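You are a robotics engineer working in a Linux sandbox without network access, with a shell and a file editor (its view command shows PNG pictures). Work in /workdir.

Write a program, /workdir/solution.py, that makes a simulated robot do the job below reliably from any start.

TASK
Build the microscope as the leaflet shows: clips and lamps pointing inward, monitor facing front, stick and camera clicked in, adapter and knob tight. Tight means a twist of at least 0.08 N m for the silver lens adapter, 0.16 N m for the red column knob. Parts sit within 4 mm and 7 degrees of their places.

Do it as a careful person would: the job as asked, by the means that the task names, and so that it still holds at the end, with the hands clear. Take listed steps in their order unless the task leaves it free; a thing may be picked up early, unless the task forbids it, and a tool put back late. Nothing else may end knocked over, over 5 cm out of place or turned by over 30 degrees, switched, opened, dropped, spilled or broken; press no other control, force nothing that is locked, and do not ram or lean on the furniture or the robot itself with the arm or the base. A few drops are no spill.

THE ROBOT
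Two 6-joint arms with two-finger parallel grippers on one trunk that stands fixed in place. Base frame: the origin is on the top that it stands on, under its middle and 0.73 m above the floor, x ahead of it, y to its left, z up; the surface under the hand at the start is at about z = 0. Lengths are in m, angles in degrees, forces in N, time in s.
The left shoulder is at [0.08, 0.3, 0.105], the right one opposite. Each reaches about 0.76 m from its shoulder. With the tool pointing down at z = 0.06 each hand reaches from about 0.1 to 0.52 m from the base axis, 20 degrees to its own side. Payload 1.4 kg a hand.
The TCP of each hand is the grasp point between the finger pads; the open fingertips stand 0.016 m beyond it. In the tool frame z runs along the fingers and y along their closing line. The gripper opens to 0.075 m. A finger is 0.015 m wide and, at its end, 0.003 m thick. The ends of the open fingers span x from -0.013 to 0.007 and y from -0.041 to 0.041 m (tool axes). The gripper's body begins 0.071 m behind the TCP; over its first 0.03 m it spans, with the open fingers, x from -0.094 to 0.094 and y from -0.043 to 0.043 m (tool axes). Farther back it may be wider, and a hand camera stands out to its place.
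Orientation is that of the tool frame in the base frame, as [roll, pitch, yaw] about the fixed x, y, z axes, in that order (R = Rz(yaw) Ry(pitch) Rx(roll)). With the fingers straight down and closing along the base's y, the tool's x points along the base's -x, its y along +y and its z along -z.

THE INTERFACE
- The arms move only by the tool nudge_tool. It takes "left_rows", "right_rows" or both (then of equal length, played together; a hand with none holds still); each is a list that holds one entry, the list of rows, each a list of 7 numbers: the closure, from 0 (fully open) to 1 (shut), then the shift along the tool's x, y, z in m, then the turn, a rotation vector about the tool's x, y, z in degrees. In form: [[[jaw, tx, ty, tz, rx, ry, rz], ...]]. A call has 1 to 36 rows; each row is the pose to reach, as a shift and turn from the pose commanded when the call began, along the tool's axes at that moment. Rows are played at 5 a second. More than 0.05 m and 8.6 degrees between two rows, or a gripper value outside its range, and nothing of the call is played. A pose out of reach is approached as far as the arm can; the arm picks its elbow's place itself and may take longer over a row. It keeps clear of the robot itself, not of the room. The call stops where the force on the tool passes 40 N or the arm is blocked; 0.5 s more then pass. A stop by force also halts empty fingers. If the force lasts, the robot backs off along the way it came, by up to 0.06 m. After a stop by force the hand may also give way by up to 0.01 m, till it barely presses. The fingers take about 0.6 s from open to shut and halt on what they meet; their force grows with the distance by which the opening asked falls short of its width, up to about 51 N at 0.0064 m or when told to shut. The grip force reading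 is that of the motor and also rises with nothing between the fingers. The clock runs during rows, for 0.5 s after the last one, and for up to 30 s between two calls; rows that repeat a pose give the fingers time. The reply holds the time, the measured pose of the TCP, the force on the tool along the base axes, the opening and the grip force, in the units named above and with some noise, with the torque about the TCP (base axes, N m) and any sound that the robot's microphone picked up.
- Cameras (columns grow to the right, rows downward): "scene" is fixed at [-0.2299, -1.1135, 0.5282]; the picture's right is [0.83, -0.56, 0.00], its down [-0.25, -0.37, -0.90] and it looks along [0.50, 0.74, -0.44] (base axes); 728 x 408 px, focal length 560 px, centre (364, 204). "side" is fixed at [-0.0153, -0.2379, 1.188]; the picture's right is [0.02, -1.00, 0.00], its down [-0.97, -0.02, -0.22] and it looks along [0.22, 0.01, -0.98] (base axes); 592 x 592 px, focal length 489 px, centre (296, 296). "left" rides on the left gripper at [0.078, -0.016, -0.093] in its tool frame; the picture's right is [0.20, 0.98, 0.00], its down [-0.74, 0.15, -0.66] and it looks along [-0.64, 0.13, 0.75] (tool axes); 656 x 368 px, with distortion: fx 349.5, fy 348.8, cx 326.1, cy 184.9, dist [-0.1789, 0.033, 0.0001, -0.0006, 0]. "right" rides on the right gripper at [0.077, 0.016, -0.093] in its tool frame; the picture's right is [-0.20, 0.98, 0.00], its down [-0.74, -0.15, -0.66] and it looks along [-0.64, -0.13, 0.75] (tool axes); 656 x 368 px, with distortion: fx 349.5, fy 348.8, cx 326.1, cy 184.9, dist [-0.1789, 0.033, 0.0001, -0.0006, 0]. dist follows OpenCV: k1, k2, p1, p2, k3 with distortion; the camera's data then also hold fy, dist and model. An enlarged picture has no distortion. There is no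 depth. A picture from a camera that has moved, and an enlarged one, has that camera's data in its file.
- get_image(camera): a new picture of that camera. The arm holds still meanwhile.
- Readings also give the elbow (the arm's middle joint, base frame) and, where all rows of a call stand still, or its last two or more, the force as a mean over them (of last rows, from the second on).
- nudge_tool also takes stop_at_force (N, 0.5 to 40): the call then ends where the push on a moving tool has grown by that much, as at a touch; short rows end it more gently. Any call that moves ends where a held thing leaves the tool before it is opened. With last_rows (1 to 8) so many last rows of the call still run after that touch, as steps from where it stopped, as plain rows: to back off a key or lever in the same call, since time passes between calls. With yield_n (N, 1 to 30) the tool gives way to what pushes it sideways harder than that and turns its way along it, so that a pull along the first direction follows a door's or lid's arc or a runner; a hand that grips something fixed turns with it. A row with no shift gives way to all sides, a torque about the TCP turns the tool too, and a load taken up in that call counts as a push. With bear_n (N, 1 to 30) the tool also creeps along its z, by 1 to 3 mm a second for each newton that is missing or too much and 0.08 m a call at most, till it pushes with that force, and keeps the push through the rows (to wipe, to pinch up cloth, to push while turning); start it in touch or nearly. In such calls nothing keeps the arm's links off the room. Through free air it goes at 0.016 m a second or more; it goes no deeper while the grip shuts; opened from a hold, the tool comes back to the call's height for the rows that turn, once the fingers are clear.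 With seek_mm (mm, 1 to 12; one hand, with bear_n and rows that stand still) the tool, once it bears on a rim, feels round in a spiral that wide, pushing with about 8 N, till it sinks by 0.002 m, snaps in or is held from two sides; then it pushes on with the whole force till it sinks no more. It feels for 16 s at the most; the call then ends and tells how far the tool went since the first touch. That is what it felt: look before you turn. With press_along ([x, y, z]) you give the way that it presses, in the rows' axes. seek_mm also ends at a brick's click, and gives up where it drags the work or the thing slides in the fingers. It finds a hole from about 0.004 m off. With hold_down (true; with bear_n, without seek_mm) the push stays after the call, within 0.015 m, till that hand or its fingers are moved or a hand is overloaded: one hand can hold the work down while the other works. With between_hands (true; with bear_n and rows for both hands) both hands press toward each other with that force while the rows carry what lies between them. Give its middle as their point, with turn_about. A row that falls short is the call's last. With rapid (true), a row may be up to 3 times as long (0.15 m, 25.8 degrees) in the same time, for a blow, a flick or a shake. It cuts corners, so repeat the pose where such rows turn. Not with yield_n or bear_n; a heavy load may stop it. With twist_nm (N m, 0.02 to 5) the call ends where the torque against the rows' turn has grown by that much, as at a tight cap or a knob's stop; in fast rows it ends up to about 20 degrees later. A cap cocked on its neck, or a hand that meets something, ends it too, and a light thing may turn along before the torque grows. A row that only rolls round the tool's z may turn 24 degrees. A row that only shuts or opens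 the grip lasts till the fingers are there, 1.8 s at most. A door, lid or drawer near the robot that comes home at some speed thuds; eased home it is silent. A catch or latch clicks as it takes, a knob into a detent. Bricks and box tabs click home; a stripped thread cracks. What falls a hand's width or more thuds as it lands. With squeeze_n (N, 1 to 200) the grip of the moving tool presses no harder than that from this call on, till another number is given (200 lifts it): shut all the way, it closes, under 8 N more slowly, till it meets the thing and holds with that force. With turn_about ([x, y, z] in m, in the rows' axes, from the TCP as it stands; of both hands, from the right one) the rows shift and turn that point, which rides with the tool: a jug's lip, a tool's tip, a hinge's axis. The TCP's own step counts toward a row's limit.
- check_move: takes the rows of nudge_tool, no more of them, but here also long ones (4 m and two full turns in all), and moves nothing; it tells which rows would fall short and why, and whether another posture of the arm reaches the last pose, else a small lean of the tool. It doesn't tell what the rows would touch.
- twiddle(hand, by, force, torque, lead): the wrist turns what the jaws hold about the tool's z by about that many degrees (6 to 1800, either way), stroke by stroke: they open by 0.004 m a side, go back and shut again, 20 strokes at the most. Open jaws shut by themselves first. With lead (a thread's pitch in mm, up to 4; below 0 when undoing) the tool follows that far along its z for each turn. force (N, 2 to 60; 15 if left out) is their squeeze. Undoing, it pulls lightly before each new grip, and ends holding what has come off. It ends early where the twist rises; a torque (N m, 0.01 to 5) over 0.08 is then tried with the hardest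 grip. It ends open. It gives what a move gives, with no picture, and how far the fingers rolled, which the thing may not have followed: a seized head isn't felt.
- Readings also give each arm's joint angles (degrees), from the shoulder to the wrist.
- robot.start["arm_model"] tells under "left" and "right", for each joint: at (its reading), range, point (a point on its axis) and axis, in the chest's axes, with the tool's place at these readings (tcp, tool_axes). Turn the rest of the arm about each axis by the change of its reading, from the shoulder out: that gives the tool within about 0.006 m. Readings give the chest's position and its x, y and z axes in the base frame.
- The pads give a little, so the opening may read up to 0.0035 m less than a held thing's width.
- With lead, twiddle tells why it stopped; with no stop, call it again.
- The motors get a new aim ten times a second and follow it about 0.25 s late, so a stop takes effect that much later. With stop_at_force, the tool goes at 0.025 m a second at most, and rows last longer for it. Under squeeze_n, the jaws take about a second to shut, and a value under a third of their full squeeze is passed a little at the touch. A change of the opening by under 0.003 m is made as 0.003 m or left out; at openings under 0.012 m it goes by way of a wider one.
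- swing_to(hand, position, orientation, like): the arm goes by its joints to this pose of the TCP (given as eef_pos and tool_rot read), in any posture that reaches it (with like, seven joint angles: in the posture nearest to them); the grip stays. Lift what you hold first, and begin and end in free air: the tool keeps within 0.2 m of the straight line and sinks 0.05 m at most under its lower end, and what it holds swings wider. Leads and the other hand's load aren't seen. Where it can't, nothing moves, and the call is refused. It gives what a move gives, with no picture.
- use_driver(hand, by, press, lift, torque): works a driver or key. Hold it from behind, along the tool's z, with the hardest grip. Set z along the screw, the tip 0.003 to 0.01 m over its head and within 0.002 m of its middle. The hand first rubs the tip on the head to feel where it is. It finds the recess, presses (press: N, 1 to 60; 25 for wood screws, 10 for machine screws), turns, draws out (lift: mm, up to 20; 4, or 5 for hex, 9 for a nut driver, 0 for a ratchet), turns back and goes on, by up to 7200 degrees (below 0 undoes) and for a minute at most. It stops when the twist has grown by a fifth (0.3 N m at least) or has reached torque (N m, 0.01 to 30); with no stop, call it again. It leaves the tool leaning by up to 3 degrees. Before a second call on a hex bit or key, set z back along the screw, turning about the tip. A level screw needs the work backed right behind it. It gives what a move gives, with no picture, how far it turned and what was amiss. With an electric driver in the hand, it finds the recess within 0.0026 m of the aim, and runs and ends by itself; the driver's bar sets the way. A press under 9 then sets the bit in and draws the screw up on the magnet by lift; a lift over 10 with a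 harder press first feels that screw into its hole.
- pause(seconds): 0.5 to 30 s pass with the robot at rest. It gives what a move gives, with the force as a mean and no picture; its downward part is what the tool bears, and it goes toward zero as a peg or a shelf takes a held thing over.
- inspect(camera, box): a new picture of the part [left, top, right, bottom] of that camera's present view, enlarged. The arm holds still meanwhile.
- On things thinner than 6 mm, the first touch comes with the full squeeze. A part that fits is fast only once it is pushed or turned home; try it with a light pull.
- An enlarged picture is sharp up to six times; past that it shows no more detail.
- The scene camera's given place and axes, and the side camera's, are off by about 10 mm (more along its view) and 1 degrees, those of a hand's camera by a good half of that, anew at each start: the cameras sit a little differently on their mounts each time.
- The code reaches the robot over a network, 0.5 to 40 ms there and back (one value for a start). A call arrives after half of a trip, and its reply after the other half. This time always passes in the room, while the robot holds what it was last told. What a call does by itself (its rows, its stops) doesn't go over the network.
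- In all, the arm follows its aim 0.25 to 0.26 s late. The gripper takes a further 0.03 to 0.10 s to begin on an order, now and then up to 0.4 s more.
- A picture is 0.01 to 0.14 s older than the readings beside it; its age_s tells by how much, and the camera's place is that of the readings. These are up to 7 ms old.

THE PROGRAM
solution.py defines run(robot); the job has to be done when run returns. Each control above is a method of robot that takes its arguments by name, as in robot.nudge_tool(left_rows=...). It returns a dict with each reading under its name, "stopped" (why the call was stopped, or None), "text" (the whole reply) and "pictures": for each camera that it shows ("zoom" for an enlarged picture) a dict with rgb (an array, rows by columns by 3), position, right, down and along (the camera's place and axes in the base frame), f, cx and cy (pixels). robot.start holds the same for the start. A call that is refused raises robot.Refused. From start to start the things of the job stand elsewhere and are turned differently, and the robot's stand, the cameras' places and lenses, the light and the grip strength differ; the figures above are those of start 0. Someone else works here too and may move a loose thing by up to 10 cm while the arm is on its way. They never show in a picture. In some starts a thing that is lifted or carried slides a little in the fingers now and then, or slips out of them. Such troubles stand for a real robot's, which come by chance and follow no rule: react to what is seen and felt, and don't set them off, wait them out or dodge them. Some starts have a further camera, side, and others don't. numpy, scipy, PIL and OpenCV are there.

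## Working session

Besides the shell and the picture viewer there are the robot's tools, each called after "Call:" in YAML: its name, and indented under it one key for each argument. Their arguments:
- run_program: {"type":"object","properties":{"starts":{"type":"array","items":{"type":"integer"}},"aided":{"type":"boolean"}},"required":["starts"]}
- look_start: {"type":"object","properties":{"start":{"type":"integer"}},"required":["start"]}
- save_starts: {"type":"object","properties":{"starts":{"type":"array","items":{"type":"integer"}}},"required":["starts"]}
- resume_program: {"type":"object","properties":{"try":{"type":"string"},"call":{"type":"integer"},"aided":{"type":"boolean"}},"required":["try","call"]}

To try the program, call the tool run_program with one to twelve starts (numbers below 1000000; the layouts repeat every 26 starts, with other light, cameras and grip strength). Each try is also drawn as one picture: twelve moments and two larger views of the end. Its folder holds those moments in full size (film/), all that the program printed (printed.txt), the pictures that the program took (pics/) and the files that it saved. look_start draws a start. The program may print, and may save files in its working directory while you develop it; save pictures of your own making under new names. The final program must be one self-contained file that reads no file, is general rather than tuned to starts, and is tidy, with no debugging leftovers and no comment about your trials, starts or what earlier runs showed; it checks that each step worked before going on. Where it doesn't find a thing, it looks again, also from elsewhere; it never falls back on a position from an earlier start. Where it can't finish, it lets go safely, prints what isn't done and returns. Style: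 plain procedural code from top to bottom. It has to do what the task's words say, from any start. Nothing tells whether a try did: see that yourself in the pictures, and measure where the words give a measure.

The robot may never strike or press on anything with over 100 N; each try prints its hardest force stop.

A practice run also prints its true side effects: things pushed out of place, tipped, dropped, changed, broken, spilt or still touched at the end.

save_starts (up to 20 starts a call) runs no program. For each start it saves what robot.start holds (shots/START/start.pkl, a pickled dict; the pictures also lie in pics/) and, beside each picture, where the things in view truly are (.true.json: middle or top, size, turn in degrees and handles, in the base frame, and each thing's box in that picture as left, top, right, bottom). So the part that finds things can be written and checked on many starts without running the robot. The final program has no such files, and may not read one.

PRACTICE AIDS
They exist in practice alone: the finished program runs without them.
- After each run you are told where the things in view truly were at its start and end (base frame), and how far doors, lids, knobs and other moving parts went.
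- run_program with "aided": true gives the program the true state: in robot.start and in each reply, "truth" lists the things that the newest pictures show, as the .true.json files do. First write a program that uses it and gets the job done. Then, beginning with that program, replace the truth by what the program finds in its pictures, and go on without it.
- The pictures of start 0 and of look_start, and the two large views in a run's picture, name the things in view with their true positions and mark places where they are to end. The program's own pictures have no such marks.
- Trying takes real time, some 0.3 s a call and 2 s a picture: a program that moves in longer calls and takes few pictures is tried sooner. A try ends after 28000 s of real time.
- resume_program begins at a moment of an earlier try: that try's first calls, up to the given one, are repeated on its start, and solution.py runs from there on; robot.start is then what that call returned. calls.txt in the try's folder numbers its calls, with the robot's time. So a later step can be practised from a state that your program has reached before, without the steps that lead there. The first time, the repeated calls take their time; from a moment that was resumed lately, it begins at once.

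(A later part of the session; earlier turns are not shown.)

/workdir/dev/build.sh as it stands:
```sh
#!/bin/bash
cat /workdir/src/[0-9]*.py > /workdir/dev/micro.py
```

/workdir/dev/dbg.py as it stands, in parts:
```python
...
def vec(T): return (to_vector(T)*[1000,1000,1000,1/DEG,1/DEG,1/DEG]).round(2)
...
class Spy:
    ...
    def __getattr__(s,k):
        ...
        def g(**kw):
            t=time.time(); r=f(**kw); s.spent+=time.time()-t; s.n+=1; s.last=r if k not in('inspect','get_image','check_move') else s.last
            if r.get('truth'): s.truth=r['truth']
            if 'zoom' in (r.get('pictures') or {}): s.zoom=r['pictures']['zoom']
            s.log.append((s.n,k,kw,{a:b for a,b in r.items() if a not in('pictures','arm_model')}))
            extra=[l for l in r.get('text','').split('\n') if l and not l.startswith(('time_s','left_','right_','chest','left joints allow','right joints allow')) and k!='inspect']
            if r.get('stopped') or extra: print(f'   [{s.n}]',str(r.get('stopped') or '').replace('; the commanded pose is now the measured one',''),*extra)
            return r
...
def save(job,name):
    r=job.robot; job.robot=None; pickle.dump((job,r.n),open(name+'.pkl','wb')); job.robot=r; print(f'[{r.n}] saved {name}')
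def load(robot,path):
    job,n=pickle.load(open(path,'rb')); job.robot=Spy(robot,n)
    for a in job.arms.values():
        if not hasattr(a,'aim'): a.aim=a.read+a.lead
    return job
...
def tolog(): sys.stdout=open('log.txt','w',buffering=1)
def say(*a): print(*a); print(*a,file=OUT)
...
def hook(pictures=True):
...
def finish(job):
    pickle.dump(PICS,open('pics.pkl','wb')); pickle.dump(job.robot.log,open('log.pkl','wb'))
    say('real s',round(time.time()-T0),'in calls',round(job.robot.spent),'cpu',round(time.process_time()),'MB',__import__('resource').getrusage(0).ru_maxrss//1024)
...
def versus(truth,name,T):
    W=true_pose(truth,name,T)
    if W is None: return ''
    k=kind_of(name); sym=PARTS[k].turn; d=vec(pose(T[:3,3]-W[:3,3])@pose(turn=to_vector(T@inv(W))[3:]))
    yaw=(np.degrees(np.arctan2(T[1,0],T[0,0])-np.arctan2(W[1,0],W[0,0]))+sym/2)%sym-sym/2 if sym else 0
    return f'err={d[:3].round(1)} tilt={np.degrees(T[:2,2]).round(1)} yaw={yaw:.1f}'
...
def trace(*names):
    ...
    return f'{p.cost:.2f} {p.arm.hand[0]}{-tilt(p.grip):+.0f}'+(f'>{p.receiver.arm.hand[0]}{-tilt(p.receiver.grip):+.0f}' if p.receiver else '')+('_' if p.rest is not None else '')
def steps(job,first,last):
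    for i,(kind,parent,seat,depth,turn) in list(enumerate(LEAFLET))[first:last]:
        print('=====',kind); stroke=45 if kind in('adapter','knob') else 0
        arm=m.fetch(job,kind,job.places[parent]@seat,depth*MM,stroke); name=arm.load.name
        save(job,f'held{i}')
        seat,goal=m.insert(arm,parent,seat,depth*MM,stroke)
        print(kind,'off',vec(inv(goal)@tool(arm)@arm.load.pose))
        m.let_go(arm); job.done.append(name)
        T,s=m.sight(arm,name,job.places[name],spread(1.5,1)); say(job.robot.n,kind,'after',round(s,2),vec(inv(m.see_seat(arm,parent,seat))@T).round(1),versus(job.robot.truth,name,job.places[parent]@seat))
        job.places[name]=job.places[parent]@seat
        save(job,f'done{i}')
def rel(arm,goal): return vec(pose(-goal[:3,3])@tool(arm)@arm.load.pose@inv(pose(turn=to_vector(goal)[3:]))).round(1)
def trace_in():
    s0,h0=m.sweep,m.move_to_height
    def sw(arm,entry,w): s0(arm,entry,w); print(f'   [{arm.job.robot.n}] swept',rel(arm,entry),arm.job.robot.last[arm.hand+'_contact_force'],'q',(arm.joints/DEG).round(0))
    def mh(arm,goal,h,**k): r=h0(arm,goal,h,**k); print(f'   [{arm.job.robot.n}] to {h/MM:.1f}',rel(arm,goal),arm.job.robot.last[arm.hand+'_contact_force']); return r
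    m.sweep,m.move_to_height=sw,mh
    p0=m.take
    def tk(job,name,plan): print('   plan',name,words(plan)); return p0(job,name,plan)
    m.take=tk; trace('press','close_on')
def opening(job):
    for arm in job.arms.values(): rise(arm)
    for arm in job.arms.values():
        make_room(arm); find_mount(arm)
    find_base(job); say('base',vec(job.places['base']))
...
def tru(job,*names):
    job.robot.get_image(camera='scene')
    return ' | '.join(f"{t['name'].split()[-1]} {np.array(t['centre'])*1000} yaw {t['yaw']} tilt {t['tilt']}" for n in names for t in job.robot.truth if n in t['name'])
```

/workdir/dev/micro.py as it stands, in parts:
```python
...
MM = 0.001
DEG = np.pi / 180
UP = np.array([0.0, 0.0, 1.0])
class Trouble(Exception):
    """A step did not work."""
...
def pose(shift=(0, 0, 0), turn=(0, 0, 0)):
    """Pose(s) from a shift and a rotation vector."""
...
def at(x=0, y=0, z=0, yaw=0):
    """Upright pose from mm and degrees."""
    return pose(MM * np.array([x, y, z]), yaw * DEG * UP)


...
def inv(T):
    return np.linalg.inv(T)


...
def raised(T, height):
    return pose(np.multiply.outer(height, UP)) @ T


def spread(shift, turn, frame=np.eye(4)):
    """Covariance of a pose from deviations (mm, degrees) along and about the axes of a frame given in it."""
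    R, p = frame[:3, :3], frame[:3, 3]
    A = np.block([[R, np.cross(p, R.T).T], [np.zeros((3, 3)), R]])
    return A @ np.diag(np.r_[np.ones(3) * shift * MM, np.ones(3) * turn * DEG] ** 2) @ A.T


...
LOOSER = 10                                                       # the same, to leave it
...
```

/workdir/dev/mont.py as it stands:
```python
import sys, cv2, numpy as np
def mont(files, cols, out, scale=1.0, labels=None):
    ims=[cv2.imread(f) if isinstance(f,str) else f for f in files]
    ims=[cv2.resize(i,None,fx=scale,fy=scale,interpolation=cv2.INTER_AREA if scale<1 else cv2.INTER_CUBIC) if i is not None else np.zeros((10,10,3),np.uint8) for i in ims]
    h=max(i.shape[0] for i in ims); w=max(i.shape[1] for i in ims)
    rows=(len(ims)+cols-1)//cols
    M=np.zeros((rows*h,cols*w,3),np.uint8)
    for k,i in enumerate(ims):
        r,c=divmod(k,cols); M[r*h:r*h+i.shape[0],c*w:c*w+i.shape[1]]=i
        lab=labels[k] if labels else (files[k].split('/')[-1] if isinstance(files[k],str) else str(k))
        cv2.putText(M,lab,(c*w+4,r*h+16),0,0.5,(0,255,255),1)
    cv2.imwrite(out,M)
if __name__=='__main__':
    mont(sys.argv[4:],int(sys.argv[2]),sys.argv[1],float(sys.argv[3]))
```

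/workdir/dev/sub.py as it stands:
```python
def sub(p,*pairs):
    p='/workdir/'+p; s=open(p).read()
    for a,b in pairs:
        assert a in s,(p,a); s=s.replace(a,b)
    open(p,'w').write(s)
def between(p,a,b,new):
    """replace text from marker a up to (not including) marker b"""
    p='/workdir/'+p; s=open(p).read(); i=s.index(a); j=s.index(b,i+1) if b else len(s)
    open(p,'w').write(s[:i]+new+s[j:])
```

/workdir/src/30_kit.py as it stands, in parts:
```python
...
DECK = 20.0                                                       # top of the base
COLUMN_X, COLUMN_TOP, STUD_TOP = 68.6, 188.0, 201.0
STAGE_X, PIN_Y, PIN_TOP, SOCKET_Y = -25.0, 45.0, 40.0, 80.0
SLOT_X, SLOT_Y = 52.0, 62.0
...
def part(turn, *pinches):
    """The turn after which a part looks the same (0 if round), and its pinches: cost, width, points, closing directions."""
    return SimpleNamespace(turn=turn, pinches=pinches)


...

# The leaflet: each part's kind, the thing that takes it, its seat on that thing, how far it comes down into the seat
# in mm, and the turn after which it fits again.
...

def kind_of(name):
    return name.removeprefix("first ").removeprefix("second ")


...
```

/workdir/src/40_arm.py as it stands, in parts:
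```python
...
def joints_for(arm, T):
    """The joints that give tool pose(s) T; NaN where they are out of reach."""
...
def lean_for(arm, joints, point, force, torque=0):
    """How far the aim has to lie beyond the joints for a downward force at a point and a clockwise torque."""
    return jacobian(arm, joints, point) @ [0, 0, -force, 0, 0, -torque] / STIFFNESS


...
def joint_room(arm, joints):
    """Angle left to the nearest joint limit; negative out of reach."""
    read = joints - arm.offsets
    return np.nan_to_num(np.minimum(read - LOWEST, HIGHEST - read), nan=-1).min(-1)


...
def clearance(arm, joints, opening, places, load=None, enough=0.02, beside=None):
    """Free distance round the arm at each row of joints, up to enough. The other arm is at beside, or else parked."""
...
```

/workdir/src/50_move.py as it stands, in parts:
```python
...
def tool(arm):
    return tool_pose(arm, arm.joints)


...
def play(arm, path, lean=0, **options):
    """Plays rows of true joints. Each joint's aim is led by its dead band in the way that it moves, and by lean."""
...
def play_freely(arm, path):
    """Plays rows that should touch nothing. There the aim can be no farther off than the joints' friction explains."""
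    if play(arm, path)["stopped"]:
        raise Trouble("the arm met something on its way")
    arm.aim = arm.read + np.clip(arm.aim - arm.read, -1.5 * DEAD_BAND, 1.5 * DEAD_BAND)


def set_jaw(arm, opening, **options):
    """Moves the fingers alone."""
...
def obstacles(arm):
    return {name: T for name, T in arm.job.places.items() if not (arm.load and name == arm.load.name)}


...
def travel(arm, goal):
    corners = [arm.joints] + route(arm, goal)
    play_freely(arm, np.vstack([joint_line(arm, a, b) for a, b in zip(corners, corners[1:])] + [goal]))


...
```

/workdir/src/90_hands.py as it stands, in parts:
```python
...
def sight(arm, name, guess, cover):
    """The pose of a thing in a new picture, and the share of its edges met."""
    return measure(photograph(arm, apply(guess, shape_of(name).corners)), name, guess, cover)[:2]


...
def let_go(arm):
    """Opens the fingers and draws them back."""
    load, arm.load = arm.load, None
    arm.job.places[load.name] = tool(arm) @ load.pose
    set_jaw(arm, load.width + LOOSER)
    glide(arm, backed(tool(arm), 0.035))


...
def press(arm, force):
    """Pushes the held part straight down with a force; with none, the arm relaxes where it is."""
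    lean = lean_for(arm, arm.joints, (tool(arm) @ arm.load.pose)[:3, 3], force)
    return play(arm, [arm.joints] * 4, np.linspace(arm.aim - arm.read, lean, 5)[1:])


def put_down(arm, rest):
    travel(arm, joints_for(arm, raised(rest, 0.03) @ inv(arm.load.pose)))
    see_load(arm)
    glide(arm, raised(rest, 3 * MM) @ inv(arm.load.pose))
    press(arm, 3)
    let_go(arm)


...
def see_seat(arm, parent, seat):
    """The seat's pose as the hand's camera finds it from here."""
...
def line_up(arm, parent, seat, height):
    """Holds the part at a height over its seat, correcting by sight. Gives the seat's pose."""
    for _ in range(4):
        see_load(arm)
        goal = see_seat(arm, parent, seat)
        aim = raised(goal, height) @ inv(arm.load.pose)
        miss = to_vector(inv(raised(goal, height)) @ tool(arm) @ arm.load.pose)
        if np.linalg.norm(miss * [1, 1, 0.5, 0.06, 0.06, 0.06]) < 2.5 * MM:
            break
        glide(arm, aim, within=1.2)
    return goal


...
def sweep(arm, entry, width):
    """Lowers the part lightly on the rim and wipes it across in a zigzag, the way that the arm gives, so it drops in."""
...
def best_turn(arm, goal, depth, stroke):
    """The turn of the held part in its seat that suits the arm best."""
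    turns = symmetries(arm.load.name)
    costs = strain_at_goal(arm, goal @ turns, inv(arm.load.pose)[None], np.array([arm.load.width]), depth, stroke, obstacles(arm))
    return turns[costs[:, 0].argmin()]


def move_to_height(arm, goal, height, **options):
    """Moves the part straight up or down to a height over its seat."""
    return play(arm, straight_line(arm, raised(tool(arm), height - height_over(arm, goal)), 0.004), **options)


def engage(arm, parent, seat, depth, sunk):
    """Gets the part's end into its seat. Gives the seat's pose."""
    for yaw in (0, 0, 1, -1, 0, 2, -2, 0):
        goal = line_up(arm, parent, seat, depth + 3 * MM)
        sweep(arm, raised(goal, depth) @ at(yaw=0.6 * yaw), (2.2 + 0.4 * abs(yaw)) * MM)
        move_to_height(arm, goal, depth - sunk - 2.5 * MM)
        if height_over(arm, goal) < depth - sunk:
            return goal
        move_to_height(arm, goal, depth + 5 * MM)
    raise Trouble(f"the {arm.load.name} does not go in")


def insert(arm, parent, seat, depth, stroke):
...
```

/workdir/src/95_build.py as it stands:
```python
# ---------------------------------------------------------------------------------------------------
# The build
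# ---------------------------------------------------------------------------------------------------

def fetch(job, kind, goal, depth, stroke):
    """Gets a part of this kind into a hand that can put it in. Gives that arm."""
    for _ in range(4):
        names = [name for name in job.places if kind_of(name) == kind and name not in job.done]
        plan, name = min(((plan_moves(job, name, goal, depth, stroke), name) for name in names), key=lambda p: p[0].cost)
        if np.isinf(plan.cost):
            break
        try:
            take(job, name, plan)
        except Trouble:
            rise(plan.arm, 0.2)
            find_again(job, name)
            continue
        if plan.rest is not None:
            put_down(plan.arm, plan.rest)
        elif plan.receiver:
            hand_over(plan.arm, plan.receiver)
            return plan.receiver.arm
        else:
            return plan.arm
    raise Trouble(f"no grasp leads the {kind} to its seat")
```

```bash
cd /workdir/runs/019_start0; grep -v "taken\|saved" log.txt | cut -c1-200 | sed 's/  */ /g' | head -70
```

```text
lens [ 240. -319. 112.] yaw -8.0 tilt 2 | adapter [ 238. -319. 169.] yaw 3.0 tilt 2
[ -1. 3. 8. 12. 15. 18. 20. 20. 20. 18. 15. 12. 8. 4. -1. -5. -9. -13. -16.]
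0 -15 [ -0.1 -0.6 2. 0.4 -0.7 -15.1] W [ 0.73 11.45 -2.82 -2.12 0.08 -0.89] [0.87 0.166 0.618 1.518 0.949 0.782] M [0.04, -0.02, 0.08] None
0 -30 [ -0. -0.8 2. 0.4 -0.6 -30.3] W [ 3.05 1.47 2.99 -0.11 1.41 -0.21] [ 0.074 0.771 -0.034 2.174 -0.3 0.169] M [0.03, -0.07, 0.06] None
0 -45 [ -0.2 -1.4 1.6 0.8 -1.1 -45.4] W [ 5.05 0.33 5.63 0.29 2.13 -0.32] [-0.135 1.032 -0.375 2.135 -0.999 -0.087] M [0.1, -0.07, 0.06] None
0 lens [ 240. -320. 112.] yaw -15.0 tilt 2 | adapter [ 238. -319. 167.] yaw -42.0 tilt 2
1 5 [ 0.7 -0.6 5. -1. -1.1 4.8] W [ 0.28 0.71 -5.01 -0.08 -0.17 -0.1 ] [0.026 0.442 1.016 1.311 0.411 0.26 ] M [0.04, 0.09, 0.1] None
1 -20 [ -0.2 -1.7 5.2 0. -1. -20.4] W [-0.93 4.21 -7.27 -0.77 -0.79 -0.3 ] [ 0.329 0.195 1.274 1.141 -0.107 0.377] M [-0.01, 0.09, 0.11] None
1 -45 [ -0.6 -2.3 4.4 0.6 -1.2 -45.1] W [ 3.97 2.67 1.37 -0.23 1.44 -0.44] [ 0.079 1.034 0.248 1.698 -0.946 0.488] M [0.04, 0.05, 0.05] None
1 lens [ 240. -320. 112.] yaw -28.0 tilt 3 | adapter [ 237. -320. 166.] yaw -126.0 tilt 3
2 5 [ 0.5 -0.5 2.1 -0.3 -0.6 4.9] W [ 0.47 9.76 -3.93 -1.82 -0.16 -0.78] [ 0.725 -0.063 0.699 1.255 1.237 0.755] M [0.04, 0.02, 0.06] None
2 -20 [ 0.7 -1.4 1.9 0.4 -0.6 -20.3] W [-0.91 10.12 -3.36 -1.85 -0.32 -0.74] [ 0.788 -0.015 0.656 1.67 0.523 0.601] M [0.01, -0.01, 0.07] None
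2 -45 [ 0.5 -1.9 1.7 0.9 -0.7 -45.1] W [ 2.06 7.93 3.25 -1.18 1.23 -0.75] [ 0.527 0.675 -0.113 2.174 -0.368 0.721] M [0.03, -0.01, 0.06] None
2 lens [ 240. -320. 112.] yaw -59.0 tilt 2 | adapter [ 238. -320. 166.] yaw 128.0 tilt 2
3 5 [ 0.4 -0.8 3.9 -0.7 -0.5 4.8] W [-1.83 3.7 -6.91 -0.63 -0.95 -0.4 ] [ 0.182 -0.073 1.129 1.035 0.506 0.334] M [0.05, 0.11, 0.06] None
3 -20 [ -0.1 -1.7 3.9 -0.1 -0.6 -20.2] W [-2.59 3.57 -7.53 -0.65 -1.21 -0.26] [ 0.257 -0.123 1.214 1.128 -0.148 0.49 ] M [-0.01, 0.06, 0.05] None
3 -45 [ -0.5 -2.4 3.5 0.6 -0.6 -45.2] W [ 0.74 6.08 -0.88 -0.97 0.43 -0.5 ] [ 0.449 0.515 0.423 1.556 -0.569 0.663] M [0.06, 0.06, 0.1] None
3 lens [ 240. -321. 112.] yaw -62.0 tilt 2 | adapter [ 238. -321. 166.] yaw 52.0 tilt 2
4 5 [ 0.4 -0.5 2.6 -0.5 -0.7 5. ] W [ 0.29 6.87 -3.99 -1.26 -0.16 -0.58] [0.489 0.064 0.743 1.257 0.966 0.68 ] M [0.04, -0.01, 0.08] None
4 -20 [ 0.3 -1.4 2.5 0.2 -0.4 -19.7] W [-2.43 11.7 -6.31 -2.15 -1.04 -0.93] [ 0.839 -0.271 0.998 1.316 0.705 1.248] M [-0.01, 0.06, 0.1] None
4 -45 [ -0.2 -2.2 2.3 0.6 -0.4 -44.9] W [ 0.49 8.98 0.62 -1.45 0.56 -0.75] [ 0.643 0.459 0.198 1.81 -0.252 1.081] M [0.04, 0.0, 0.09] None
4 lens [ 240. -320. 112.] yaw -56.0 tilt 3 | adapter [ 237. -320. 166.] yaw -15.0 tilt 3
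5 5 [-1.6 -0.8 3.3 -0.4 -0.4 5. ] W [ 1.15 10.84 -6.35 -1.97 -0.37 -0.91] [0.78 0.052 1.04 0.557 1.061 0.967] M [0.0, 0.05, 0.08] None
5 -20 [ -1.6 -1. 2.9 0.2 -0.3 -20.1] W [-1.36 7.01 -6.47 -1.31 -0.86 -0.54] [ 0.516 -0.011 1.064 0.864 0.329 0.631] M [-0.01, 0.06, 0.08] None
5 -45 [ -1.7 -1.6 2.7 0.8 -0. -44.8] W [ 0.47 11.34 -0.83 -2. 0.35 -0.91] [0.843 0.512 0.397 1.355 0.206 1.204] M [-0.01, 0.06, 0.08] None
5 lens [ 240. -320. 112.] yaw -84.0 tilt 2 | adapter [ 238. -321. 165.] yaw -112.0 tilt 2
6 5 [-0.1 -0.7 3.6 -0.2 -0.5 5.1] W [ 0.12 13.93 -7.69 -2.56 -0.75 -1.19] [ 0.976 -0.239 1.174 0.729 1.425 1.122] M [0.0, 0.1, 0.04] None
6 -20 [ -0.4 -1.3 3.5 0.2 -0.5 -20.2] W [-2.17 7.74 -7.29 -1.46 -1.11 -0.57] [ 0.582 -0.129 1.17 1.075 0.315 0.598] M [0.03, 0.07, 0.08] None
6 -45 [ -0.6 -2.1 2.5 1.1 -0.2 -45. ] W [ 0.7 15.13 0.5 -2.65 0.6 -1.16] [1.162 0.584 0.247 1.747 0.334 1.228] M [0.03, 0.08, 0.13] None
6 lens [ 240. -320. 112.] yaw -86.0 tilt 2 | adapter [ 238. -321. 165.] yaw 174.0 tilt 2
7 5 [ 0.2 -0.8 3.5 -0.4 -0.2 4.9] W [-2.55 9.51 -8.85 -1.72 -1.43 -0.9 ] [ 0.572 -0.46 1.289 0.748 0.955 0.725] M [0.0, 0.02, 0.06] None
7 -20 [ -0.4 -1.7 3.3 0.5 -0.5 -20.2] W [-1.1 15.4 -6.7 -2.87 -0.83 -1.16] [ 1.178 -0.095 1.096 1.124 0.873 1.023] M [0.0, 0.09, 0.08] None
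7 -45 [ -0.4 -2.4 2.6 0.9 -0.3 -44.8] W [ 0.71 14.85 0.64 -2.56 0.63 -1.18] [1.111 0.587 0.234 1.823 0.222 1.456] M [0.03, 0.05, 0.05] None
7 lens [ 240. -321. 112.] yaw -91.0 tilt 2 | adapter [ 238. -321. 165.] yaw 99.0 tilt 2
8 5 [-0.3 -0.6 3.1 -0.3 -0.5 4.7] W [ 0.33 9.68 -5.75 -1.79 -0.42 -0.78] [ 0.714 -0.034 0.956 0.931 1.088 0.588] M [0.0, -0.04, 0.02] None
8 -20 [ -0.5 -1.3 2.9 0.3 -0.3 -19.8] W [-2.19 12.59 -7.23 -2.34 -1.13 -1. ] [ 0.912 -0.236 1.127 1.048 0.788 1.227] M [0.02, 0.02, 0.07] None
8 -45 [ -0.7 -1.6 2.6 0.8 -0.1 -45.1] W [-0.49 9.26 -1.29 -1.63 0.09 -0.67] [ 0.73 0.318 0.421 1.488 -0.025 0.837] M [0.03, 0.03, 0.09] None
8 lens [ 240. -320. 112.] yaw -117.0 tilt 2 | adapter [ 238. -320. 165.] yaw 4.0 tilt 2
9 5 [-0.3 -0.5 4. -0.2 -0.5 5.1] W [-0.03 13.28 -8.27 -2.44 -0.84 -1.15] [ 0.914 -0.214 1.261 0.633 1.397 1.064] M [0.0, 0.09, 0.08] None
9 -20 [ -0.5 -1.1 4. 0.3 -0.7 -20.1] W [-1.06 7.34 -6.61 -1.37 -0.77 -0.57] [0.543 0.081 1.135 1.103 0.351 0.648] M [0.0, 0.13, 0.06] None
9 -45 [ -0.6 -1.8 3.1 1.1 -0.3 -44.9] W [ 0.86 13.22 -0.12 -2.32 0.57 -1.05] [0.993 0.623 0.348 1.678 0.255 1.188] M [0.04, 0.07, 0.07] None
9 lens [ 240. -320. 112.] yaw -118.0 tilt 2 | adapter [ 238. -320. 165.] yaw -72.0 tilt 2
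10 5 [ 0.8 -0. 3.4 -0.3 -0.5 5. ] W [-1.82 7.98 -7.22 -1.47 -1.03 -0.76] [ 0.481 -0.285 1.113 1.008 1.118 0.65 ] M [0.07, 0.04, 0.09] None
10 -20 [ 0.2 -0.8 3.5 0.4 -0.6 -20. ] W [-2.1 9.36 -6.88 -1.77 -1.02 -0.72] [ 0.687 -0.142 1.119 1.242 0.624 0.772] M [0.0, 0.04, 0.07] None
10 -45 [ 0.2 -2.1 2.6 0.8 -0.3 -44.9] W [-0.41 11.87 -0.34 -2.04 0.27 -0.9 ] [0.904 0.366 0.321 1.842 0.043 1.243] M [0.07, 0.05, 0.1] None
10 lens [ 239. -320. 112.] yaw -119.0 tilt 2 | adapter [ 238. -320. 164.] yaw -148.0 tilt 2
11 5 [-0.8 -0.1 2.7 -0.1 -0.3 5. ] W [ 0.49 12.09 -6.15 -2.25 -0.49 -1.01] [ 0.866 -0.142 0.967 0.715 1.401 0.892] M [0.01, -0.02, 0.06] None
11 -20 [ -0.8 -0.6 2.9 0.6 -0.4 -19.8] W [-1.16 12.73 -6.26 -2.4 -0.79 -1.01] [ 0.93 -0.07 1.031 1.063 0.996 1.068] M [-0.11, -0.03, 0.08] None
11 -45 [ -0.6 -1.1 2.4 0.8 0.1 -44.8] W [-1.34 9.57 -1.9 -1.72 -0.17 -0.69] [0.743 0.178 0.474 1.488 0.211 1.084] M [-0.05, -0.15, 0.1] None
11 lens [ 240. -320. 112.] yaw -121.0 tilt 1 | adapter [ 239. -320. 165.] yaw 141.0 tilt 1
12 5 [ 0.4 -0.7 2.3 -0.3 0. 5.1] W [-3.59 10.29 -8.66 -1.86 -1.66 -1.01] [ 0.585 -0.712 1.194 0.784 1.067 0.912] M [0.01, -0.07, 0.08] None
12 -20 [ -0.3 -1.4 2.3 0.1 -0.2 -20.2] W [-3.33 7. -6.91 -1.3 -1.33 -0.51] [ 0.516 -0.359 1.048 1.131 0.226 0.632] M [-0.03, -0.08, 0.06] None
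12 -45 [ -0.4 -1.5 1.7 0.6 -0.3 -45. ] W [ 0.62 5.54 0.95 -0.84 0.58 -0.5 ] [ 0.371 0.401 0.123 1.732 -0.367 0.702] M [-0.06, -0.13, 0.1] None
12 lens [ 240. -320. 112.] yaw -151.0 tilt 2 | adapter [ 239. -321. 165.] yaw 66.0 tilt 2
13 5 [ 1.3 -0.4 4. -0.1 -0.5 5. ] W [-1.84 12.85 -8.85 -2.38 -1.26 -1.14] [ 0.845 -0.483 1.3 0.934 1.46 0.895] M [0.02, 0.03, 0.1] None
13 -20 [ 0.8 -1.4 3.7 0.4 -0.7 -20. ] W [-2.15 10.98 -6.96 -2.05 -1.04 -0.85] [ 0.809 -0.169 1.133 1.365 0.643 0.96 ] M [0.0, 0.09, 0.04] None
13 -45 [ 0.5 -2.8 3.2 1. -0.7 -44.8] W [ 1.26 17.37 1.38 -2.98 0.9 -1.39] [1.293 0.733 0.19 2.126 0.29 1.644] M [0.04, 0.09, 0.09] None
13 lens [ 240. -320. 112.] yaw -149.0 tilt 2 | adapter [ 237. -321. 164.] yaw -6.0 tilt 3
real s 317 in calls 292 cpu 1 MB 103
```

```bash
cd /workdir; grep "saved s13" runs/019_start0/log.txt; tail -3 runs/019_start0/calls.txt; cat > solution.py <<'E'
import sys; sys.path.insert(0,'/workdir/dev')
from dbg import *
def yaws(job):
    job.robot.get_image(camera='scene'); T={t['name']:t for t in job.robot.truth}; a,l=T['silver lens adapter'],T['zoom lens']
    return f"lens {l['yaw']} ad {a['yaw']} rel {(a['yaw']-l['yaw'])%360} z {a['centre'][2]} {l['centre'][2]} tilt {l['tilt']}"
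def run(robot):
    hook(); tolog(); job=load(robot,'/workdir/runs/019_start0/s13.pkl')
    try:
        arm=job.arms['right']; goal=job.goal
        axis=tool(arm)@arm.load.pose; home=tool(arm)
        def about(a): return joints_for(arm,np.array([axis@at(yaw=x)@inv(axis)@home for x in a]))
        cur=0
        for k,F in enumerate((3,3,3,8,14,20)):
            press(arm,F); r=job.robot.last; print(k,F,'start','F',r['right_contact_force'],'M',r['right_wrist_torque'],yaws(job))
            for end in np.linspace(cur,-70,8)[1:]:
                path=about(np.linspace(cur,end,5)[1:]); cur=end
                r=play(arm,path,lean_for(arm,path,axis[:3,3],F))
                print(k,round(end),rel(arm,axis),'F',r['right_contact_force'],'M',r['right_wrist_torque'],r.get('heard'),yaws(job))
            press(arm,0); set_jaw(arm,35.6+8); cur=0
            play_freely(arm,about(np.linspace(-70,cur,14))); set_jaw(arm,0)
            save(job,f's{k}')
    except Exception: traceback.print_exc(file=OUT)
    finish(job)
E
```

```text
[538] saved s13
536 892.5 s nudge_tool
537 895.8 s nudge_tool
538 897.1 s nudge_tool
```

Call:
resume_program:
  try: "019_start0"
  call: 538
  aided: true

```text
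start 0: the program ran to its end; ended at 1007 s after 120 calls; force stops 0; side effects: ms adapter is still touched; picture: runs/020_start0/film.png
truly, at the start (base frame, m): blue stage plate middle [0.241, -0.112, 0.005], turned -90.0 degrees; stage clip middle [0.267, -0.005, 0.007], turned -101.0 degrees; spot lamp middle [0.328, -0.021, 0.051], turned -1.0 degrees; stage clip middle [0.163, -0.121, 0.007], turned -60.0 degrees; spot lamp middle [0.327, -0.081, 0.051], turned -1.0 degrees; long column sleeve middle [0.4, -0.169, 0.039], turned -115.0 degrees; short column sleeve middle [0.404, -0.058, 0.023], turned -120.0 degrees; focus arm middle [0.263, -0.52, 0.014], turned -96.0 degrees; zoom lens middle [0.191, -0.606, 0.046], turned -68.0 degrees; grey monitor bracket middle [0.483, -0.525, 0.011], turned -105.0 degrees; small monitor middle [0.437, -0.751, 0.045], turned -110.0 degrees; red memory stick middle [0.315, -0.139, 0.031], turned -91.0 degrees; silver lens adapter middle [0.248, -0.691, 0.012], turned -97.0 degrees; blue camera middle [0.295, -0.603, 0.021], turned -63.0 degrees; red column knob middle [0.381, -0.621, 0.009], turned -113.0 degrees; white dock middle [0.36, 0.295, 0.026], turned -90.0 degrees
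truly, at the end (base frame, m): blue stage plate middle [0.24, -0.32, 0.025], turned 90.0 degrees; stage clip middle [0.24, -0.353, 0.037], turned 90.0 degrees; spot lamp middle [0.24, -0.389, 0.053], turned 90.0 degrees; stage clip middle [0.24, -0.287, 0.037], turned -91.0 degrees; spot lamp middle [0.24, -0.251, 0.053], turned -90.0 degrees; long column sleeve middle [0.333, -0.32, 0.059], turned -90.0 degrees; short column sleeve middle [0.404, -0.058, 0.023], turned -120.0 degrees; focus arm middle [0.284, -0.32, 0.111], turned -90.0 degrees; zoom lens middle [0.241, -0.32, 0.112], turned -93.0 degrees; grey monitor bracket middle [0.483, -0.525, 0.011], turned -105.0 degrees; small monitor middle [0.437, -0.751, 0.045], turned -110.0 degrees; red memory stick middle [0.318, -0.258, 0.033], turned -90.0 degrees; silver lens adapter middle [0.239, -0.32, 0.164], turned -79.0 degrees; blue camera middle [0.295, -0.603, 0.021], turned -63.0 degrees; red column knob middle [0.381, -0.621, 0.009], turned -113.0 degrees; microscope base middle [0.265, -0.32, 0.101], turned -90.0 degrees
real s 550 in calls 248 cpu 2 MB 103
```

```bash
cd /workdir/runs/020_start0; grep -v "taken\|saved" log.txt | cut -c1-200 | sed 's/  */ /g' | head -70
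```

```text
0 3 start F [-0.4, 2.6, -0.2] M [-0.06, -0.01, 0.0] lens -168.0 ad -21.0 rel 147.0 z 0.165 0.112 tilt 2
0 -10 [ 0.2 -0.2 -0.7 1.1 0.4 -9.8] F [0.6, -2.0, 1.3] M [0.05, -0.03, 0.04] None lens -170.0 ad -31.0 rel 139.0 z 0.165 0.112 tilt 2
0 -20 [ 0.2 -0.2 -0.6 1.2 0.3 -19.7] F [2.6, -3.7, 3.9] M [-0.01, 0.01, 0.09] None lens -171.0 ad -41.0 rel 130.0 z 0.165 0.112 tilt 2
0 -30 [ 0.2 -0.5 -1.1 1.4 0.4 -29.6] F [0.8, -2.0, 2.6] M [0.0, 0.03, 0.05] None lens -171.0 ad -51.0 rel 120.0 z 0.165 0.112 tilt 2
0 -40 [ -0.3 -0.8 -1.3 1.5 0.3 -39.9] F [1.4, -2.4, 2.0] M [0.0, 0.03, 0.1] None lens -172.0 ad -61.0 rel 111.0 z 0.164 0.112 tilt 2
0 -50 [ -0.2 -0.9 -1.3 1.7 0.4 -49.8] F [0.6, -2.3, 0.9] M [-0.02, 0.06, 0.08] None lens -172.0 ad -71.0 rel 101.0 z 0.164 0.112 tilt 2
0 -60 [ -0.2 -1.7 -2.1 1.8 0.6 -59.7] F [-1.5, -2.0, 0.1] M [-0.04, -0.01, 0.09] None lens -172.0 ad -81.0 rel 91.0 z 0.164 0.112 tilt 2
0 -70 [ -0.6 -1.5 -1.7 1.8 0.3 -70. ] F [-0.3, -2.1, 0.6] M [0.05, 0.0, 0.06] None lens -172.0 ad -92.0 rel 80.0 z 0.164 0.112 tilt 2
1 3 start F [0.9, 2.5, 1.3] M [0.01, -0.02, -0.02] lens -170.0 ad -93.0 rel 77.0 z 0.164 0.112 tilt 1
1 -10 [-1.7 0.5 -0.5 1. 0.6 -9.8] F [0.5, -2.2, 2.8] M [0.13, 0.02, 0.08] None lens -171.0 ad -103.0 rel 68.0 z 0.164 0.112 tilt 2
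1 -20 [ -1.7 0.6 -0.2 1. 0.8 -19.8] F [0.7, -2.3, 4.7] M [0.13, -0.05, 0.1] None lens -172.0 ad -113.0 rel 59.0 z 0.164 0.112 tilt 1
1 -30 [ -2. 0.5 -0.4 1.2 0.8 -29.6] F [1.9, -4.1, 4.0] M [0.09, -0.07, 0.08] None lens -172.0 ad -123.0 rel 49.0 z 0.164 0.112 tilt 1
1 -40 [ -1.8 0.4 -0.3 1.5 0.6 -39.7] F [1.1, -2.1, 2.1] M [0.05, -0.04, 0.12] None lens -173.0 ad -133.0 rel 40.0 z 0.164 0.112 tilt 1
1 -50 [ -1.7 0.4 -0.9 2. 0.5 -49.7] F [-0.9, -2.0, 2.4] M [0.08, -0.07, 0.12] None lens -180.0 ad -143.0 rel 37.0 z 0.164 0.112 tilt 2
1 -60 [ -1.6 0. -1.5 2.2 0.7 -59.4] F [-0.8, -3.0, -0.5] M [0.02, -0.14, 0.1] None lens 172.0 ad -153.0 rel 35.0 z 0.164 0.112 tilt 2
1 -70 [ -1.3 -0.3 -1.6 2.4 0.6 -69.3] F [-0.6, -0.9, 0.1] M [0.04, -0.19, 0.0] None lens 162.0 ad -163.0 rel 35.0 z 0.164 0.112 tilt 1
2 3 start F [-0.9, -0.4, 0.7] M [0.05, -0.08, 0.07] lens 153.0 ad -169.0 rel 38.0 z 0.164 0.112 tilt 1
2 -10 [ 0.1 0.2 -0. 0.6 0.4 -9.5] F [-0.3, -1.6, 1.8] M [0.01, -0.07, 0.06] None lens 143.0 ad -180.0 rel 37.0 z 0.164 0.112 tilt 1
2 -20 [ -0.8 0.3 -0. 0.9 0.5 -19.6] F [0.2, -2.1, 3.6] M [0.05, -0.02, 0.12] None lens 133.0 ad 170.0 rel 37.0 z 0.164 0.112 tilt 1
2 -30 [ -0.6 0.2 -0. 1.3 0.3 -29.6] F [0.9, -1.2, 2.0] M [0.0, -0.01, 0.05] None lens 123.0 ad 160.0 rel 37.0 z 0.164 0.112 tilt 2
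2 -40 [ -0.8 -0.6 -0.2 1.5 0.1 -39.6] F [1.3, -0.3, 2.4] M [-0.04, 0.05, 0.04] None lens 113.0 ad 150.0 rel 37.0 z 0.164 0.112 tilt 2
2 -50 [ -0.2 -0.5 -0.3 1.8 0.1 -49.6] F [1.5, -2.5, 2.3] M [0.03, 0.07, 0.04] None lens 103.0 ad 140.0 rel 37.0 z 0.164 0.112 tilt 2
2 -60 [ 0.1 -1.1 -1.7 1.8 0.6 -59.5] F [-1.2, -0.6, 0.0] M [-0.06, -0.12, 0.12] None lens 94.0 ad 130.0 rel 36.0 z 0.164 0.112 tilt 2
2 -70 [ -0.5 -1.2 -1.1 2.1 0.3 -69.4] F [-0.8, -2.8, 0.3] M [-0.02, -0.05, 0.11] None lens 84.0 ad 120.0 rel 36.0 z 0.164 0.112 tilt 2
3 8 start F [1.7, 1.8, 4.1] M [0.05, -0.19, -0.04] lens 83.0 ad 119.0 rel 36.0 z 0.164 0.112 tilt 2
3 -10 [-1.2 0.6 -1.1 1. 0.5 -9.3] F [0.7, -1.4, 6.5] M [0.1, 0.01, 0.1] None lens 77.0 ad 109.0 rel 32.0 z 0.164 0.111 tilt 2
3 -20 [ -1.1 1.2 -1.2 1.2 0.5 -19.1] F [2.2, -1.5, 7.3] M [0.13, -0.04, 0.04] None lens 68.0 ad 99.0 rel 31.0 z 0.164 0.111 tilt 2
3 -30 [ -1.4 1. -1.1 1.5 0.6 -29. ] F [0.8, -2.8, 7.2] M [0.14, -0.09, 0.11] None lens 59.0 ad 89.0 rel 30.0 z 0.164 0.111 tilt 2
3 -40 [ -0.9 0.9 -2.1 1.7 0.6 -39.5] F [1.7, -2.2, 4.5] M [0.11, -0.02, 0.16] None lens 49.0 ad 79.0 rel 30.0 z 0.164 0.111 tilt 2
3 -50 [ -0.7 0.6 -2.6 1.8 0.8 -49.5] F [1.4, -2.6, 4.9] M [0.11, -0.17, 0.17] None lens 40.0 ad 69.0 rel 29.0 z 0.164 0.112 tilt 2
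3 -60 [ -0.6 0.3 -3. 2.2 1. -59.3] F [0.8, -2.5, 3.4] M [0.0, -0.16, 0.12] None lens 30.0 ad 59.0 rel 29.0 z 0.164 0.111 tilt 2
3 -70 [ -0.4 0.2 -2.7 2.2 1. -69.5] F [0.1, -2.7, 2.7] M [0.01, -0.26, 0.07] None lens 20.0 ad 48.0 rel 28.0 z 0.164 0.112 tilt 2
4 14 start F [0.6, 1.0, 8.3] M [0.14, -0.36, 0.04] lens 20.0 ad 49.0 rel 29.0 z 0.164 0.112 tilt 1
4 -10 [-2.1 1.2 -2.3 0.8 1. -9.2] F [-0.5, -2.4, 12.1] M [0.13, -0.31, 0.13] None lens 14.0 ad 39.0 rel 25.0 z 0.163 0.111 tilt 2
4 -20 [ -3.3 0.8 -3. 1.1 0.8 -19.3] F [-0.4, -2.0, 12.0] M [0.1, -0.18, 0.2] None lens 7.0 ad 29.0 rel 22.0 z 0.163 0.111 tilt 2
4 -30 [ -3.2 1.1 -3. 1.4 1.1 -28.7] F [1.1, -2.4, 11.2] M [0.03, -0.24, 0.16] None lens -2.0 ad 20.0 rel 22.0 z 0.163 0.111 tilt 2
4 -40 [ -3.2 1. -3.1 1.5 1.2 -38.9] F [0.5, -1.5, 11.6] M [0.0, -0.26, 0.2] None lens -11.0 ad 10.0 rel 21.0 z 0.163 0.111 tilt 2
4 -50 [ -3.2 1.5 -3.2 1.8 1.4 -48.9] F [0.4, -1.9, 11.1] M [0.01, -0.24, 0.19] None lens -21.0 ad 0.0 rel 21.0 z 0.163 0.111 tilt 2
4 -60 [ -3.6 1.4 -3.2 1.7 1.5 -58.6] F [-1.0, -2.4, 9.1] M [0.01, -0.28, 0.2] None lens -30.0 ad -10.0 rel 20.0 z 0.163 0.111 tilt 2
4 -70 [ -3.8 1.1 -3.4 1.9 1.5 -68.9] F [-0.5, -2.8, 8.4] M [0.06, -0.23, 0.18] None lens -41.0 ad -21.0 rel 20.0 z 0.163 0.111 tilt 2
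5 20 start F [0.7, -0.1, 15.2] M [0.21, -0.49, -0.02] lens -46.0 ad -26.0 rel 20.0 z 0.163 0.111 tilt 2
5 -10 [-5.6 1.2 -4.7 0.6 1.6 -9.4] F [0.7, -2.5, 17.1] M [0.22, -0.31, 0.19] None lens -50.0 ad -36.0 rel 14.0 z 0.163 0.111 tilt 2
5 -20 [ -5.9 1.5 -4.8 1. 2. -18.5] F [0.3, -3.4, 17.7] M [0.12, -0.43, 0.23] None lens -59.0 ad -45.0 rel 14.0 z 0.163 0.111 tilt 2
5 -30 [ -6.2 1.6 -5.3 1.2 1.9 -28.8] F [0.2, -3.6, 18.3] M [0.21, -0.26, 0.26] None lens -69.0 ad -55.0 rel 14.0 z 0.163 0.111 tilt 2
5 -40 [ -6.6 2.5 -5.5 1.3 2.2 -38.4] F [0.4, -2.4, 17.3] M [0.18, -0.38, 0.22] None lens -79.0 ad -65.0 rel 14.0 z 0.163 0.111 tilt 2
5 -50 [ -6.6 2.1 -5.7 1.6 2.1 -48.4] F [1.4, -2.4, 16.5] M [0.16, -0.17, 0.26] None lens -89.0 ad -75.0 rel 14.0 z 0.163 0.111 tilt 2
5 -60 [ -6.4 2.7 -5.6 1.6 2.4 -58.4] F [-0.4, -2.5, 13.8] M [0.15, -0.38, 0.22] None lens -99.0 ad -85.0 rel 14.0 z 0.163 0.111 tilt 2
5 -70 [ -6.1 2.8 -5.8 1.8 2.5 -68.6] F [-1.1, -3.2, 13.1] M [0.09, -0.48, 0.23] None lens -109.0 ad -95.0 rel 14.0 z 0.163 0.111 tilt 2
real s 550 in calls 248 cpu 2 MB 103
```

```bash
cd /workdir
cd dev; python3 - <<'E'
from sub import *
between('src/30_kit.py','# The leaflet: each part','def kind_of','''def step(kind, parent, seat, depth, free=3, sag=0, clicks=False, thread=None):
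    """A part, the thing that takes it, its seat on that thing, how far it comes down into the seat, the least that it
    drops in freely (mm), and how it tips when let go. A thread is its turn in degrees, the twist asked and the push used."""
    return SimpleNamespace(kind=kind, parent=parent, seat=seat, depth=depth * MM, free=free * MM, clicks=clicks, thread=thread,
                           stroke=45 if thread else 0, sag=pose(turn=(0, sag * DEG, 0)))


LEAFLET = [
    step("plate", "base", at(STAGE_X, 0, DECK, 90), 20),
    step("clip", "base", at(STAGE_X, PIN_Y, 30, -90), 10),
    step("clip", "base", at(STAGE_X, -PIN_Y, 30, 90), 10),
    step("stick", "base", at(SLOT_X, SLOT_Y, DECK), 10, free=1.2, clicks=True),
    step("lamp", "base", at(STAGE_X, SOCKET_Y, DECK, -90), 12),
    step("lamp", "base", at(STAGE_X, -SOCKET_Y, DECK, 90), 12),
    step("long sleeve", "base", at(COLUMN_X, 0, DECK), 168),
    step("focus arm", "base", at(COLUMN_X, 0, 98.4), 90, sag=-1.8),
    step("lens", "focus arm", at(-93, 0, -29), 56.5),
    step("adapter", "lens", at(0, 0, 86), 6, free=0.8, thread=(1050, 0.08, 16)),
    step("camera", "adapter", at(0, 0, 15.25), 9, free=1.2, clicks=True),
    step("short sleeve", "base", at(COLUMN_X, 0, 126), 62),
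    step("bracket", "base", at(COLUMN_X, 0, 172, -90), 16),
    step("knob", "base", at(COLUMN_X, 0, COLUMN_TOP), 13, free=1.2, thread=(1050, 0.16, 4)),
    step("monitor", "bracket", at(93.2, 0, 5, 90), 17),
]


''')
between('src/90_hands.py','def engage(',None,'''def engage(arm, step, seat):
    """Gets the part's end into its seat. Gives the seat's pose."""
    for attempt, yaw in enumerate((0, 0, 1, -1, 0, 2, -2, 0)):
        goal = line_up(arm, step.parent, seat, step.depth + 3 * MM)
        sweep(arm, raised(goal, step.depth) @ at(yaw=0.6 * yaw), (2.2 + 0.4 * abs(yaw)) * MM)
        move_to_height(arm, goal, step.depth - step.free - 2.5 * MM)
        x, y, z = (inv(goal) @ tool(arm) @ arm.load.pose)[:3, 3]
        if z < step.depth - step.free + 0.2 * MM * attempt and np.hypot(x, y) < 3.5 * MM:
            if not step.clicks or click_in(arm):
                return goal
        move_to_height(arm, goal, step.depth + 5 * MM)
    raise Trouble(f"the {arm.load.name} does not go in")


def click_in(arm):
    """Pushes harder and harder until a click is heard, unless the part skids away."""
    start = tool(arm)
    for force in range(10, 37, 5):
        if press(arm, force).get("heard"):
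            return True
        if np.linalg.norm((tool(arm) - start)[:2, 3]) > (3 + 0.3 * force) * MM:
            break
    press(arm, 0)
    return False


def stroke_range(arm, joints_at):
    """The widest stretch of turns, round the present one, that the arm has room for."""
    yaws = np.arange(-75, 76, 5)
    joints = joints_at(yaws)
    good = joint_room(arm, joints) > 3 * DEG
    good[good] = clearance(arm, joints[good], arm.load.width + LOOSER, obstacles(arm)) > 3 * MM
    blocked = np.r_[-80, yaws[~good], 80]
    return blocked[blocked > 0].min() - 5, blocked[blocked < 0].max() + 5


def twist_of(reply, arm, axis):
    """The clockwise twist that the hand puts on a part."""
    lever = (tool(arm) - axis)[:3, 3]
    return (reply[arm.hand + "_wrist_torque"] + np.cross(lever, reply[arm.hand + "_contact_force"])) @ axis[:3, 2]


def screw(arm, step, goal):
    """Runs a part down its thread stroke by stroke, until the twist has grown well beyond what is asked."""
    whole, asked, push = step.thread
    grip, start = inv(arm.load.pose), (inv(goal) @ tool(arm) @ arm.load.pose)[:3, 3]
    yaw, turned, running, tight = 0, 0, [], 0

    def joints_at(yaws):
        place = start * (1, 1, max(0, 1 - turned / whole))
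        return joints_for(arm, goal @ pose(place, np.outer(yaws, DEG * UP)) @ grip)

    first, last = stroke_range(arm, joints_at)
    while turned < 1.7 * whole:
        if yaw <= last:
            press(arm, 0)
            set_jaw(arm, arm.load.width + LOOSER)
            play_freely(arm, joints_at(np.linspace(yaw, first, 15)))
            set_jaw(arm, 0)
            yaw = first
        late = turned > 0.75 * whole
        slice_ = min(yaw - last, 8 if late else 40)
        path = joints_at(np.linspace(yaw, yaw - slice_, 2 + slice_ // 5)[1:])
        reply = play(arm, path, lean_for(arm, path, goal[:3, 3], push if late else 3))
        yaw, turned, twist = yaw - slice_, turned + slice_, twist_of(reply, arm, goal)
        grown = running and twist - np.median(running) > 1.3 * asked
        tight = tight + 1 if grown else 0
        if tight == 3:
            return
        if not late:
            running.append(twist)
    raise Trouble(f"the {arm.load.name} does not get tight")


def insert(arm, step):
    """Puts the held part into its seat and lets go of it. Gives the seat, turned as the part is."""
    parent = arm.job.places[step.parent]
    seat = step.seat @ best_turn(arm, parent @ step.seat, step.depth, step.stroke)
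    travel(arm, joints_for(arm, raised(parent @ seat, step.depth + 5 * MM) @ inv(arm.load.pose)))
    goal = engage(arm, step, seat)
    if step.thread:
        screw(arm, step, goal)
    elif not step.clicks:
        move_to_height(arm, goal, -1.5 * MM, **({"stop_at_force": 20} if step.depth > 0.03 else {}))
        press(arm, 4)
    press(arm, 0)
    let_go(arm)
    return seat
''')
sub('src/90_hands.py',('''    press(arm, 3)
    let_go(arm)''','''    press(arm, 3)
    press(arm, 0)
    let_go(arm)'''))
sub('src/95_build.py',('def fetch(job, kind, goal, depth, stroke):','def fetch(job, step):'),('''    for _ in range(4):
''','''    kind, goal, depth, stroke = step.kind, job.places[step.parent] @ step.seat, step.depth, step.stroke
    for _ in range(4):
'''),('''        except Trouble:
''','''        except Trouble as trouble:
            print(trouble)
'''))
between('dev/dbg.py','def steps(','def rel(','''def steps(job,first,last):
    for i,step in list(enumerate(LEAFLET))[first:last]:
        print('=====',step.kind)
        arm=next((a for a in job.arms.values() if a.load),None) or m.fetch(job,step); name=arm.load.name
        save(job,f'held{i}')
        seat=m.insert(arm,step); job.done.append(name); seat=seat@step.sag
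        T,s=m.sight(arm,name,job.places[step.parent]@seat,spread(1.5,1)); say(job.robot.n,step.kind,'after',round(s,2),vec(inv(m.see_seat(arm,step.parent,seat))@T).round(1),versus(job.robot.truth,name,job.places[step.parent]@seat))
        job.places[name]=job.places[step.parent]@seat
        save(job,f'done{i}')
''')
sub('dev/dbg.py',("m.take=tk; trace('press','close_on')","""m.take=tk; trace('press','close_on')
    w0=m.twist_of
    def tw(reply,arm,axis):
        v=w0(reply,arm,axis); print(f'   [{arm.job.robot.n}] twist {v:.3f}',rel(arm,axis),reply[arm.hand+'_contact_force'],*([tru(arm.job,arm.load.name)] if getattr(m,'TRU',0) else [])); return v
    m.twist_of=tw"""),("if r.get('stopped') or extra:","if (r.get('stopped') or extra) and k!='get_image':"))
E
sh build.sh; cat > ../solution.py <<'E'
import sys; sys.path.insert(0,'/workdir/dev')
from dbg import *
def run(robot):
    hook(); tolog(); job=load(robot,'/workdir/runs/018_start0/lined.pkl')
    try:
        trace_in()
        steps(job,9,13)
        step=LEAFLET[13]; arm=m.fetch(job,step); save(job,'held13')
        parent=job.places[step.parent]; seat=step.seat@best_turn(arm,parent@step.seat,step.depth,step.stroke)
        travel(arm,joints_for(arm,raised(parent@seat,step.depth+5*MM)@inv(arm.load.pose)))
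        goal=job.goal=m.engage(arm,step,seat); m.press(arm,4); print(rel(arm,goal),tru(job,'knob')); save(job,'engaged13')
    except Exception: traceback.print_exc(file=OUT)
    finish(job)
E
```

```text
(no output)
```

Call:
resume_program:
  try: "018_start0"
  call: 424
  aided: true

```text
start 0: the program ran to its end; ended at 961 s after 141 calls; force stops 0; side effects: ms camera is still touched; picture: runs/021_start0/film.png
truly, at the start (base frame, m): blue stage plate middle [0.241, -0.112, 0.005], turned -90.0 degrees; stage clip middle [0.267, -0.005, 0.007], turned -101.0 degrees; spot lamp middle [0.328, -0.021, 0.051], turned -1.0 degrees; stage clip middle [0.163, -0.121, 0.007], turned -60.0 degrees; spot lamp middle [0.327, -0.081, 0.051], turned -1.0 degrees; long column sleeve middle [0.4, -0.169, 0.039], turned -115.0 degrees; short column sleeve middle [0.404, -0.058, 0.023], turned -120.0 degrees; focus arm middle [0.263, -0.52, 0.014], turned -96.0 degrees; zoom lens middle [0.191, -0.606, 0.046], turned -68.0 degrees; grey monitor bracket middle [0.483, -0.525, 0.011], turned -105.0 degrees; small monitor middle [0.437, -0.751, 0.045], turned -110.0 degrees; red memory stick middle [0.315, -0.139, 0.031], turned -91.0 degrees; silver lens adapter middle [0.248, -0.691, 0.012], turned -97.0 degrees; blue camera middle [0.295, -0.603, 0.021], turned -63.0 degrees; red column knob middle [0.381, -0.621, 0.009], turned -113.0 degrees; white dock middle [0.36, 0.295, 0.026], turned -90.0 degrees
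truly, at the end (base frame, m): blue stage plate middle [0.241, -0.319, 0.025], turned 90.0 degrees; stage clip middle [0.241, -0.353, 0.037], turned 90.0 degrees; spot lamp middle [0.241, -0.389, 0.053], turned 90.0 degrees; stage clip middle [0.241, -0.286, 0.037], turned -87.0 degrees; spot lamp middle [0.241, -0.251, 0.053], turned -90.0 degrees; long column sleeve middle [0.334, -0.32, 0.059], turned -90.0 degrees; short column sleeve middle [0.404, -0.058, 0.023], turned -120.0 degrees; focus arm middle [0.284, -0.32, 0.111], turned -90.0 degrees; zoom lens middle [0.241, -0.32, 0.112], turned 34.0 degrees; grey monitor bracket middle [0.483, -0.525, 0.011], turned -105.0 degrees; small monitor middle [0.437, -0.751, 0.045], turned -110.0 degrees; red memory stick middle [0.318, -0.258, 0.033], turned -90.0 degrees; silver lens adapter middle [0.24, -0.32, 0.164], turned 20.0 degrees; blue camera middle [0.236, -0.318, 0.207], turned 16.0 degrees; red column knob middle [0.381, -0.621, 0.009], turned -113.0 degrees; microscope base middle [0.266, -0.32, 0.101], turned -90.0 degrees
535 adapter after 0.36 [ 0.6  0.7 -0.7 -0.4 -0.  -0. ] err=[0.3 0.1 0.4] tilt=[-1.8 -0. ] yaw=0.0
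Traceback (most recent call last):
  File "solution.py", line 7, in run
    steps(job,9,13)
    ~~~~~^^^^^^^^^^
  File "/workdir/dev/dbg.py", line 112, in steps
    seat=m.insert(arm,step); job.done.append(name); seat=seat@step.sag
  File "/workdir/dev/micro.py", line 1502, in insert
    goal = engage(arm, step, seat)
  File "/workdir/dev/micro.py", line 1426, in engage
    goal = line_up(arm, step.parent, seat, step.depth + 3 * MM)
  File "/workdir/dev/micro.py", line 1384, in line_up
    see_load(arm)
    ~~~~~~~~^^^^^
  File "/workdir/dev/micro.py", line 1319, in see_load
    raise Trouble(f"the {load.name} is not seen in the fingers")
micro.Trouble: the camera is not seen in the fingers
real s 428 in calls 423 cpu 5 MB 237
```

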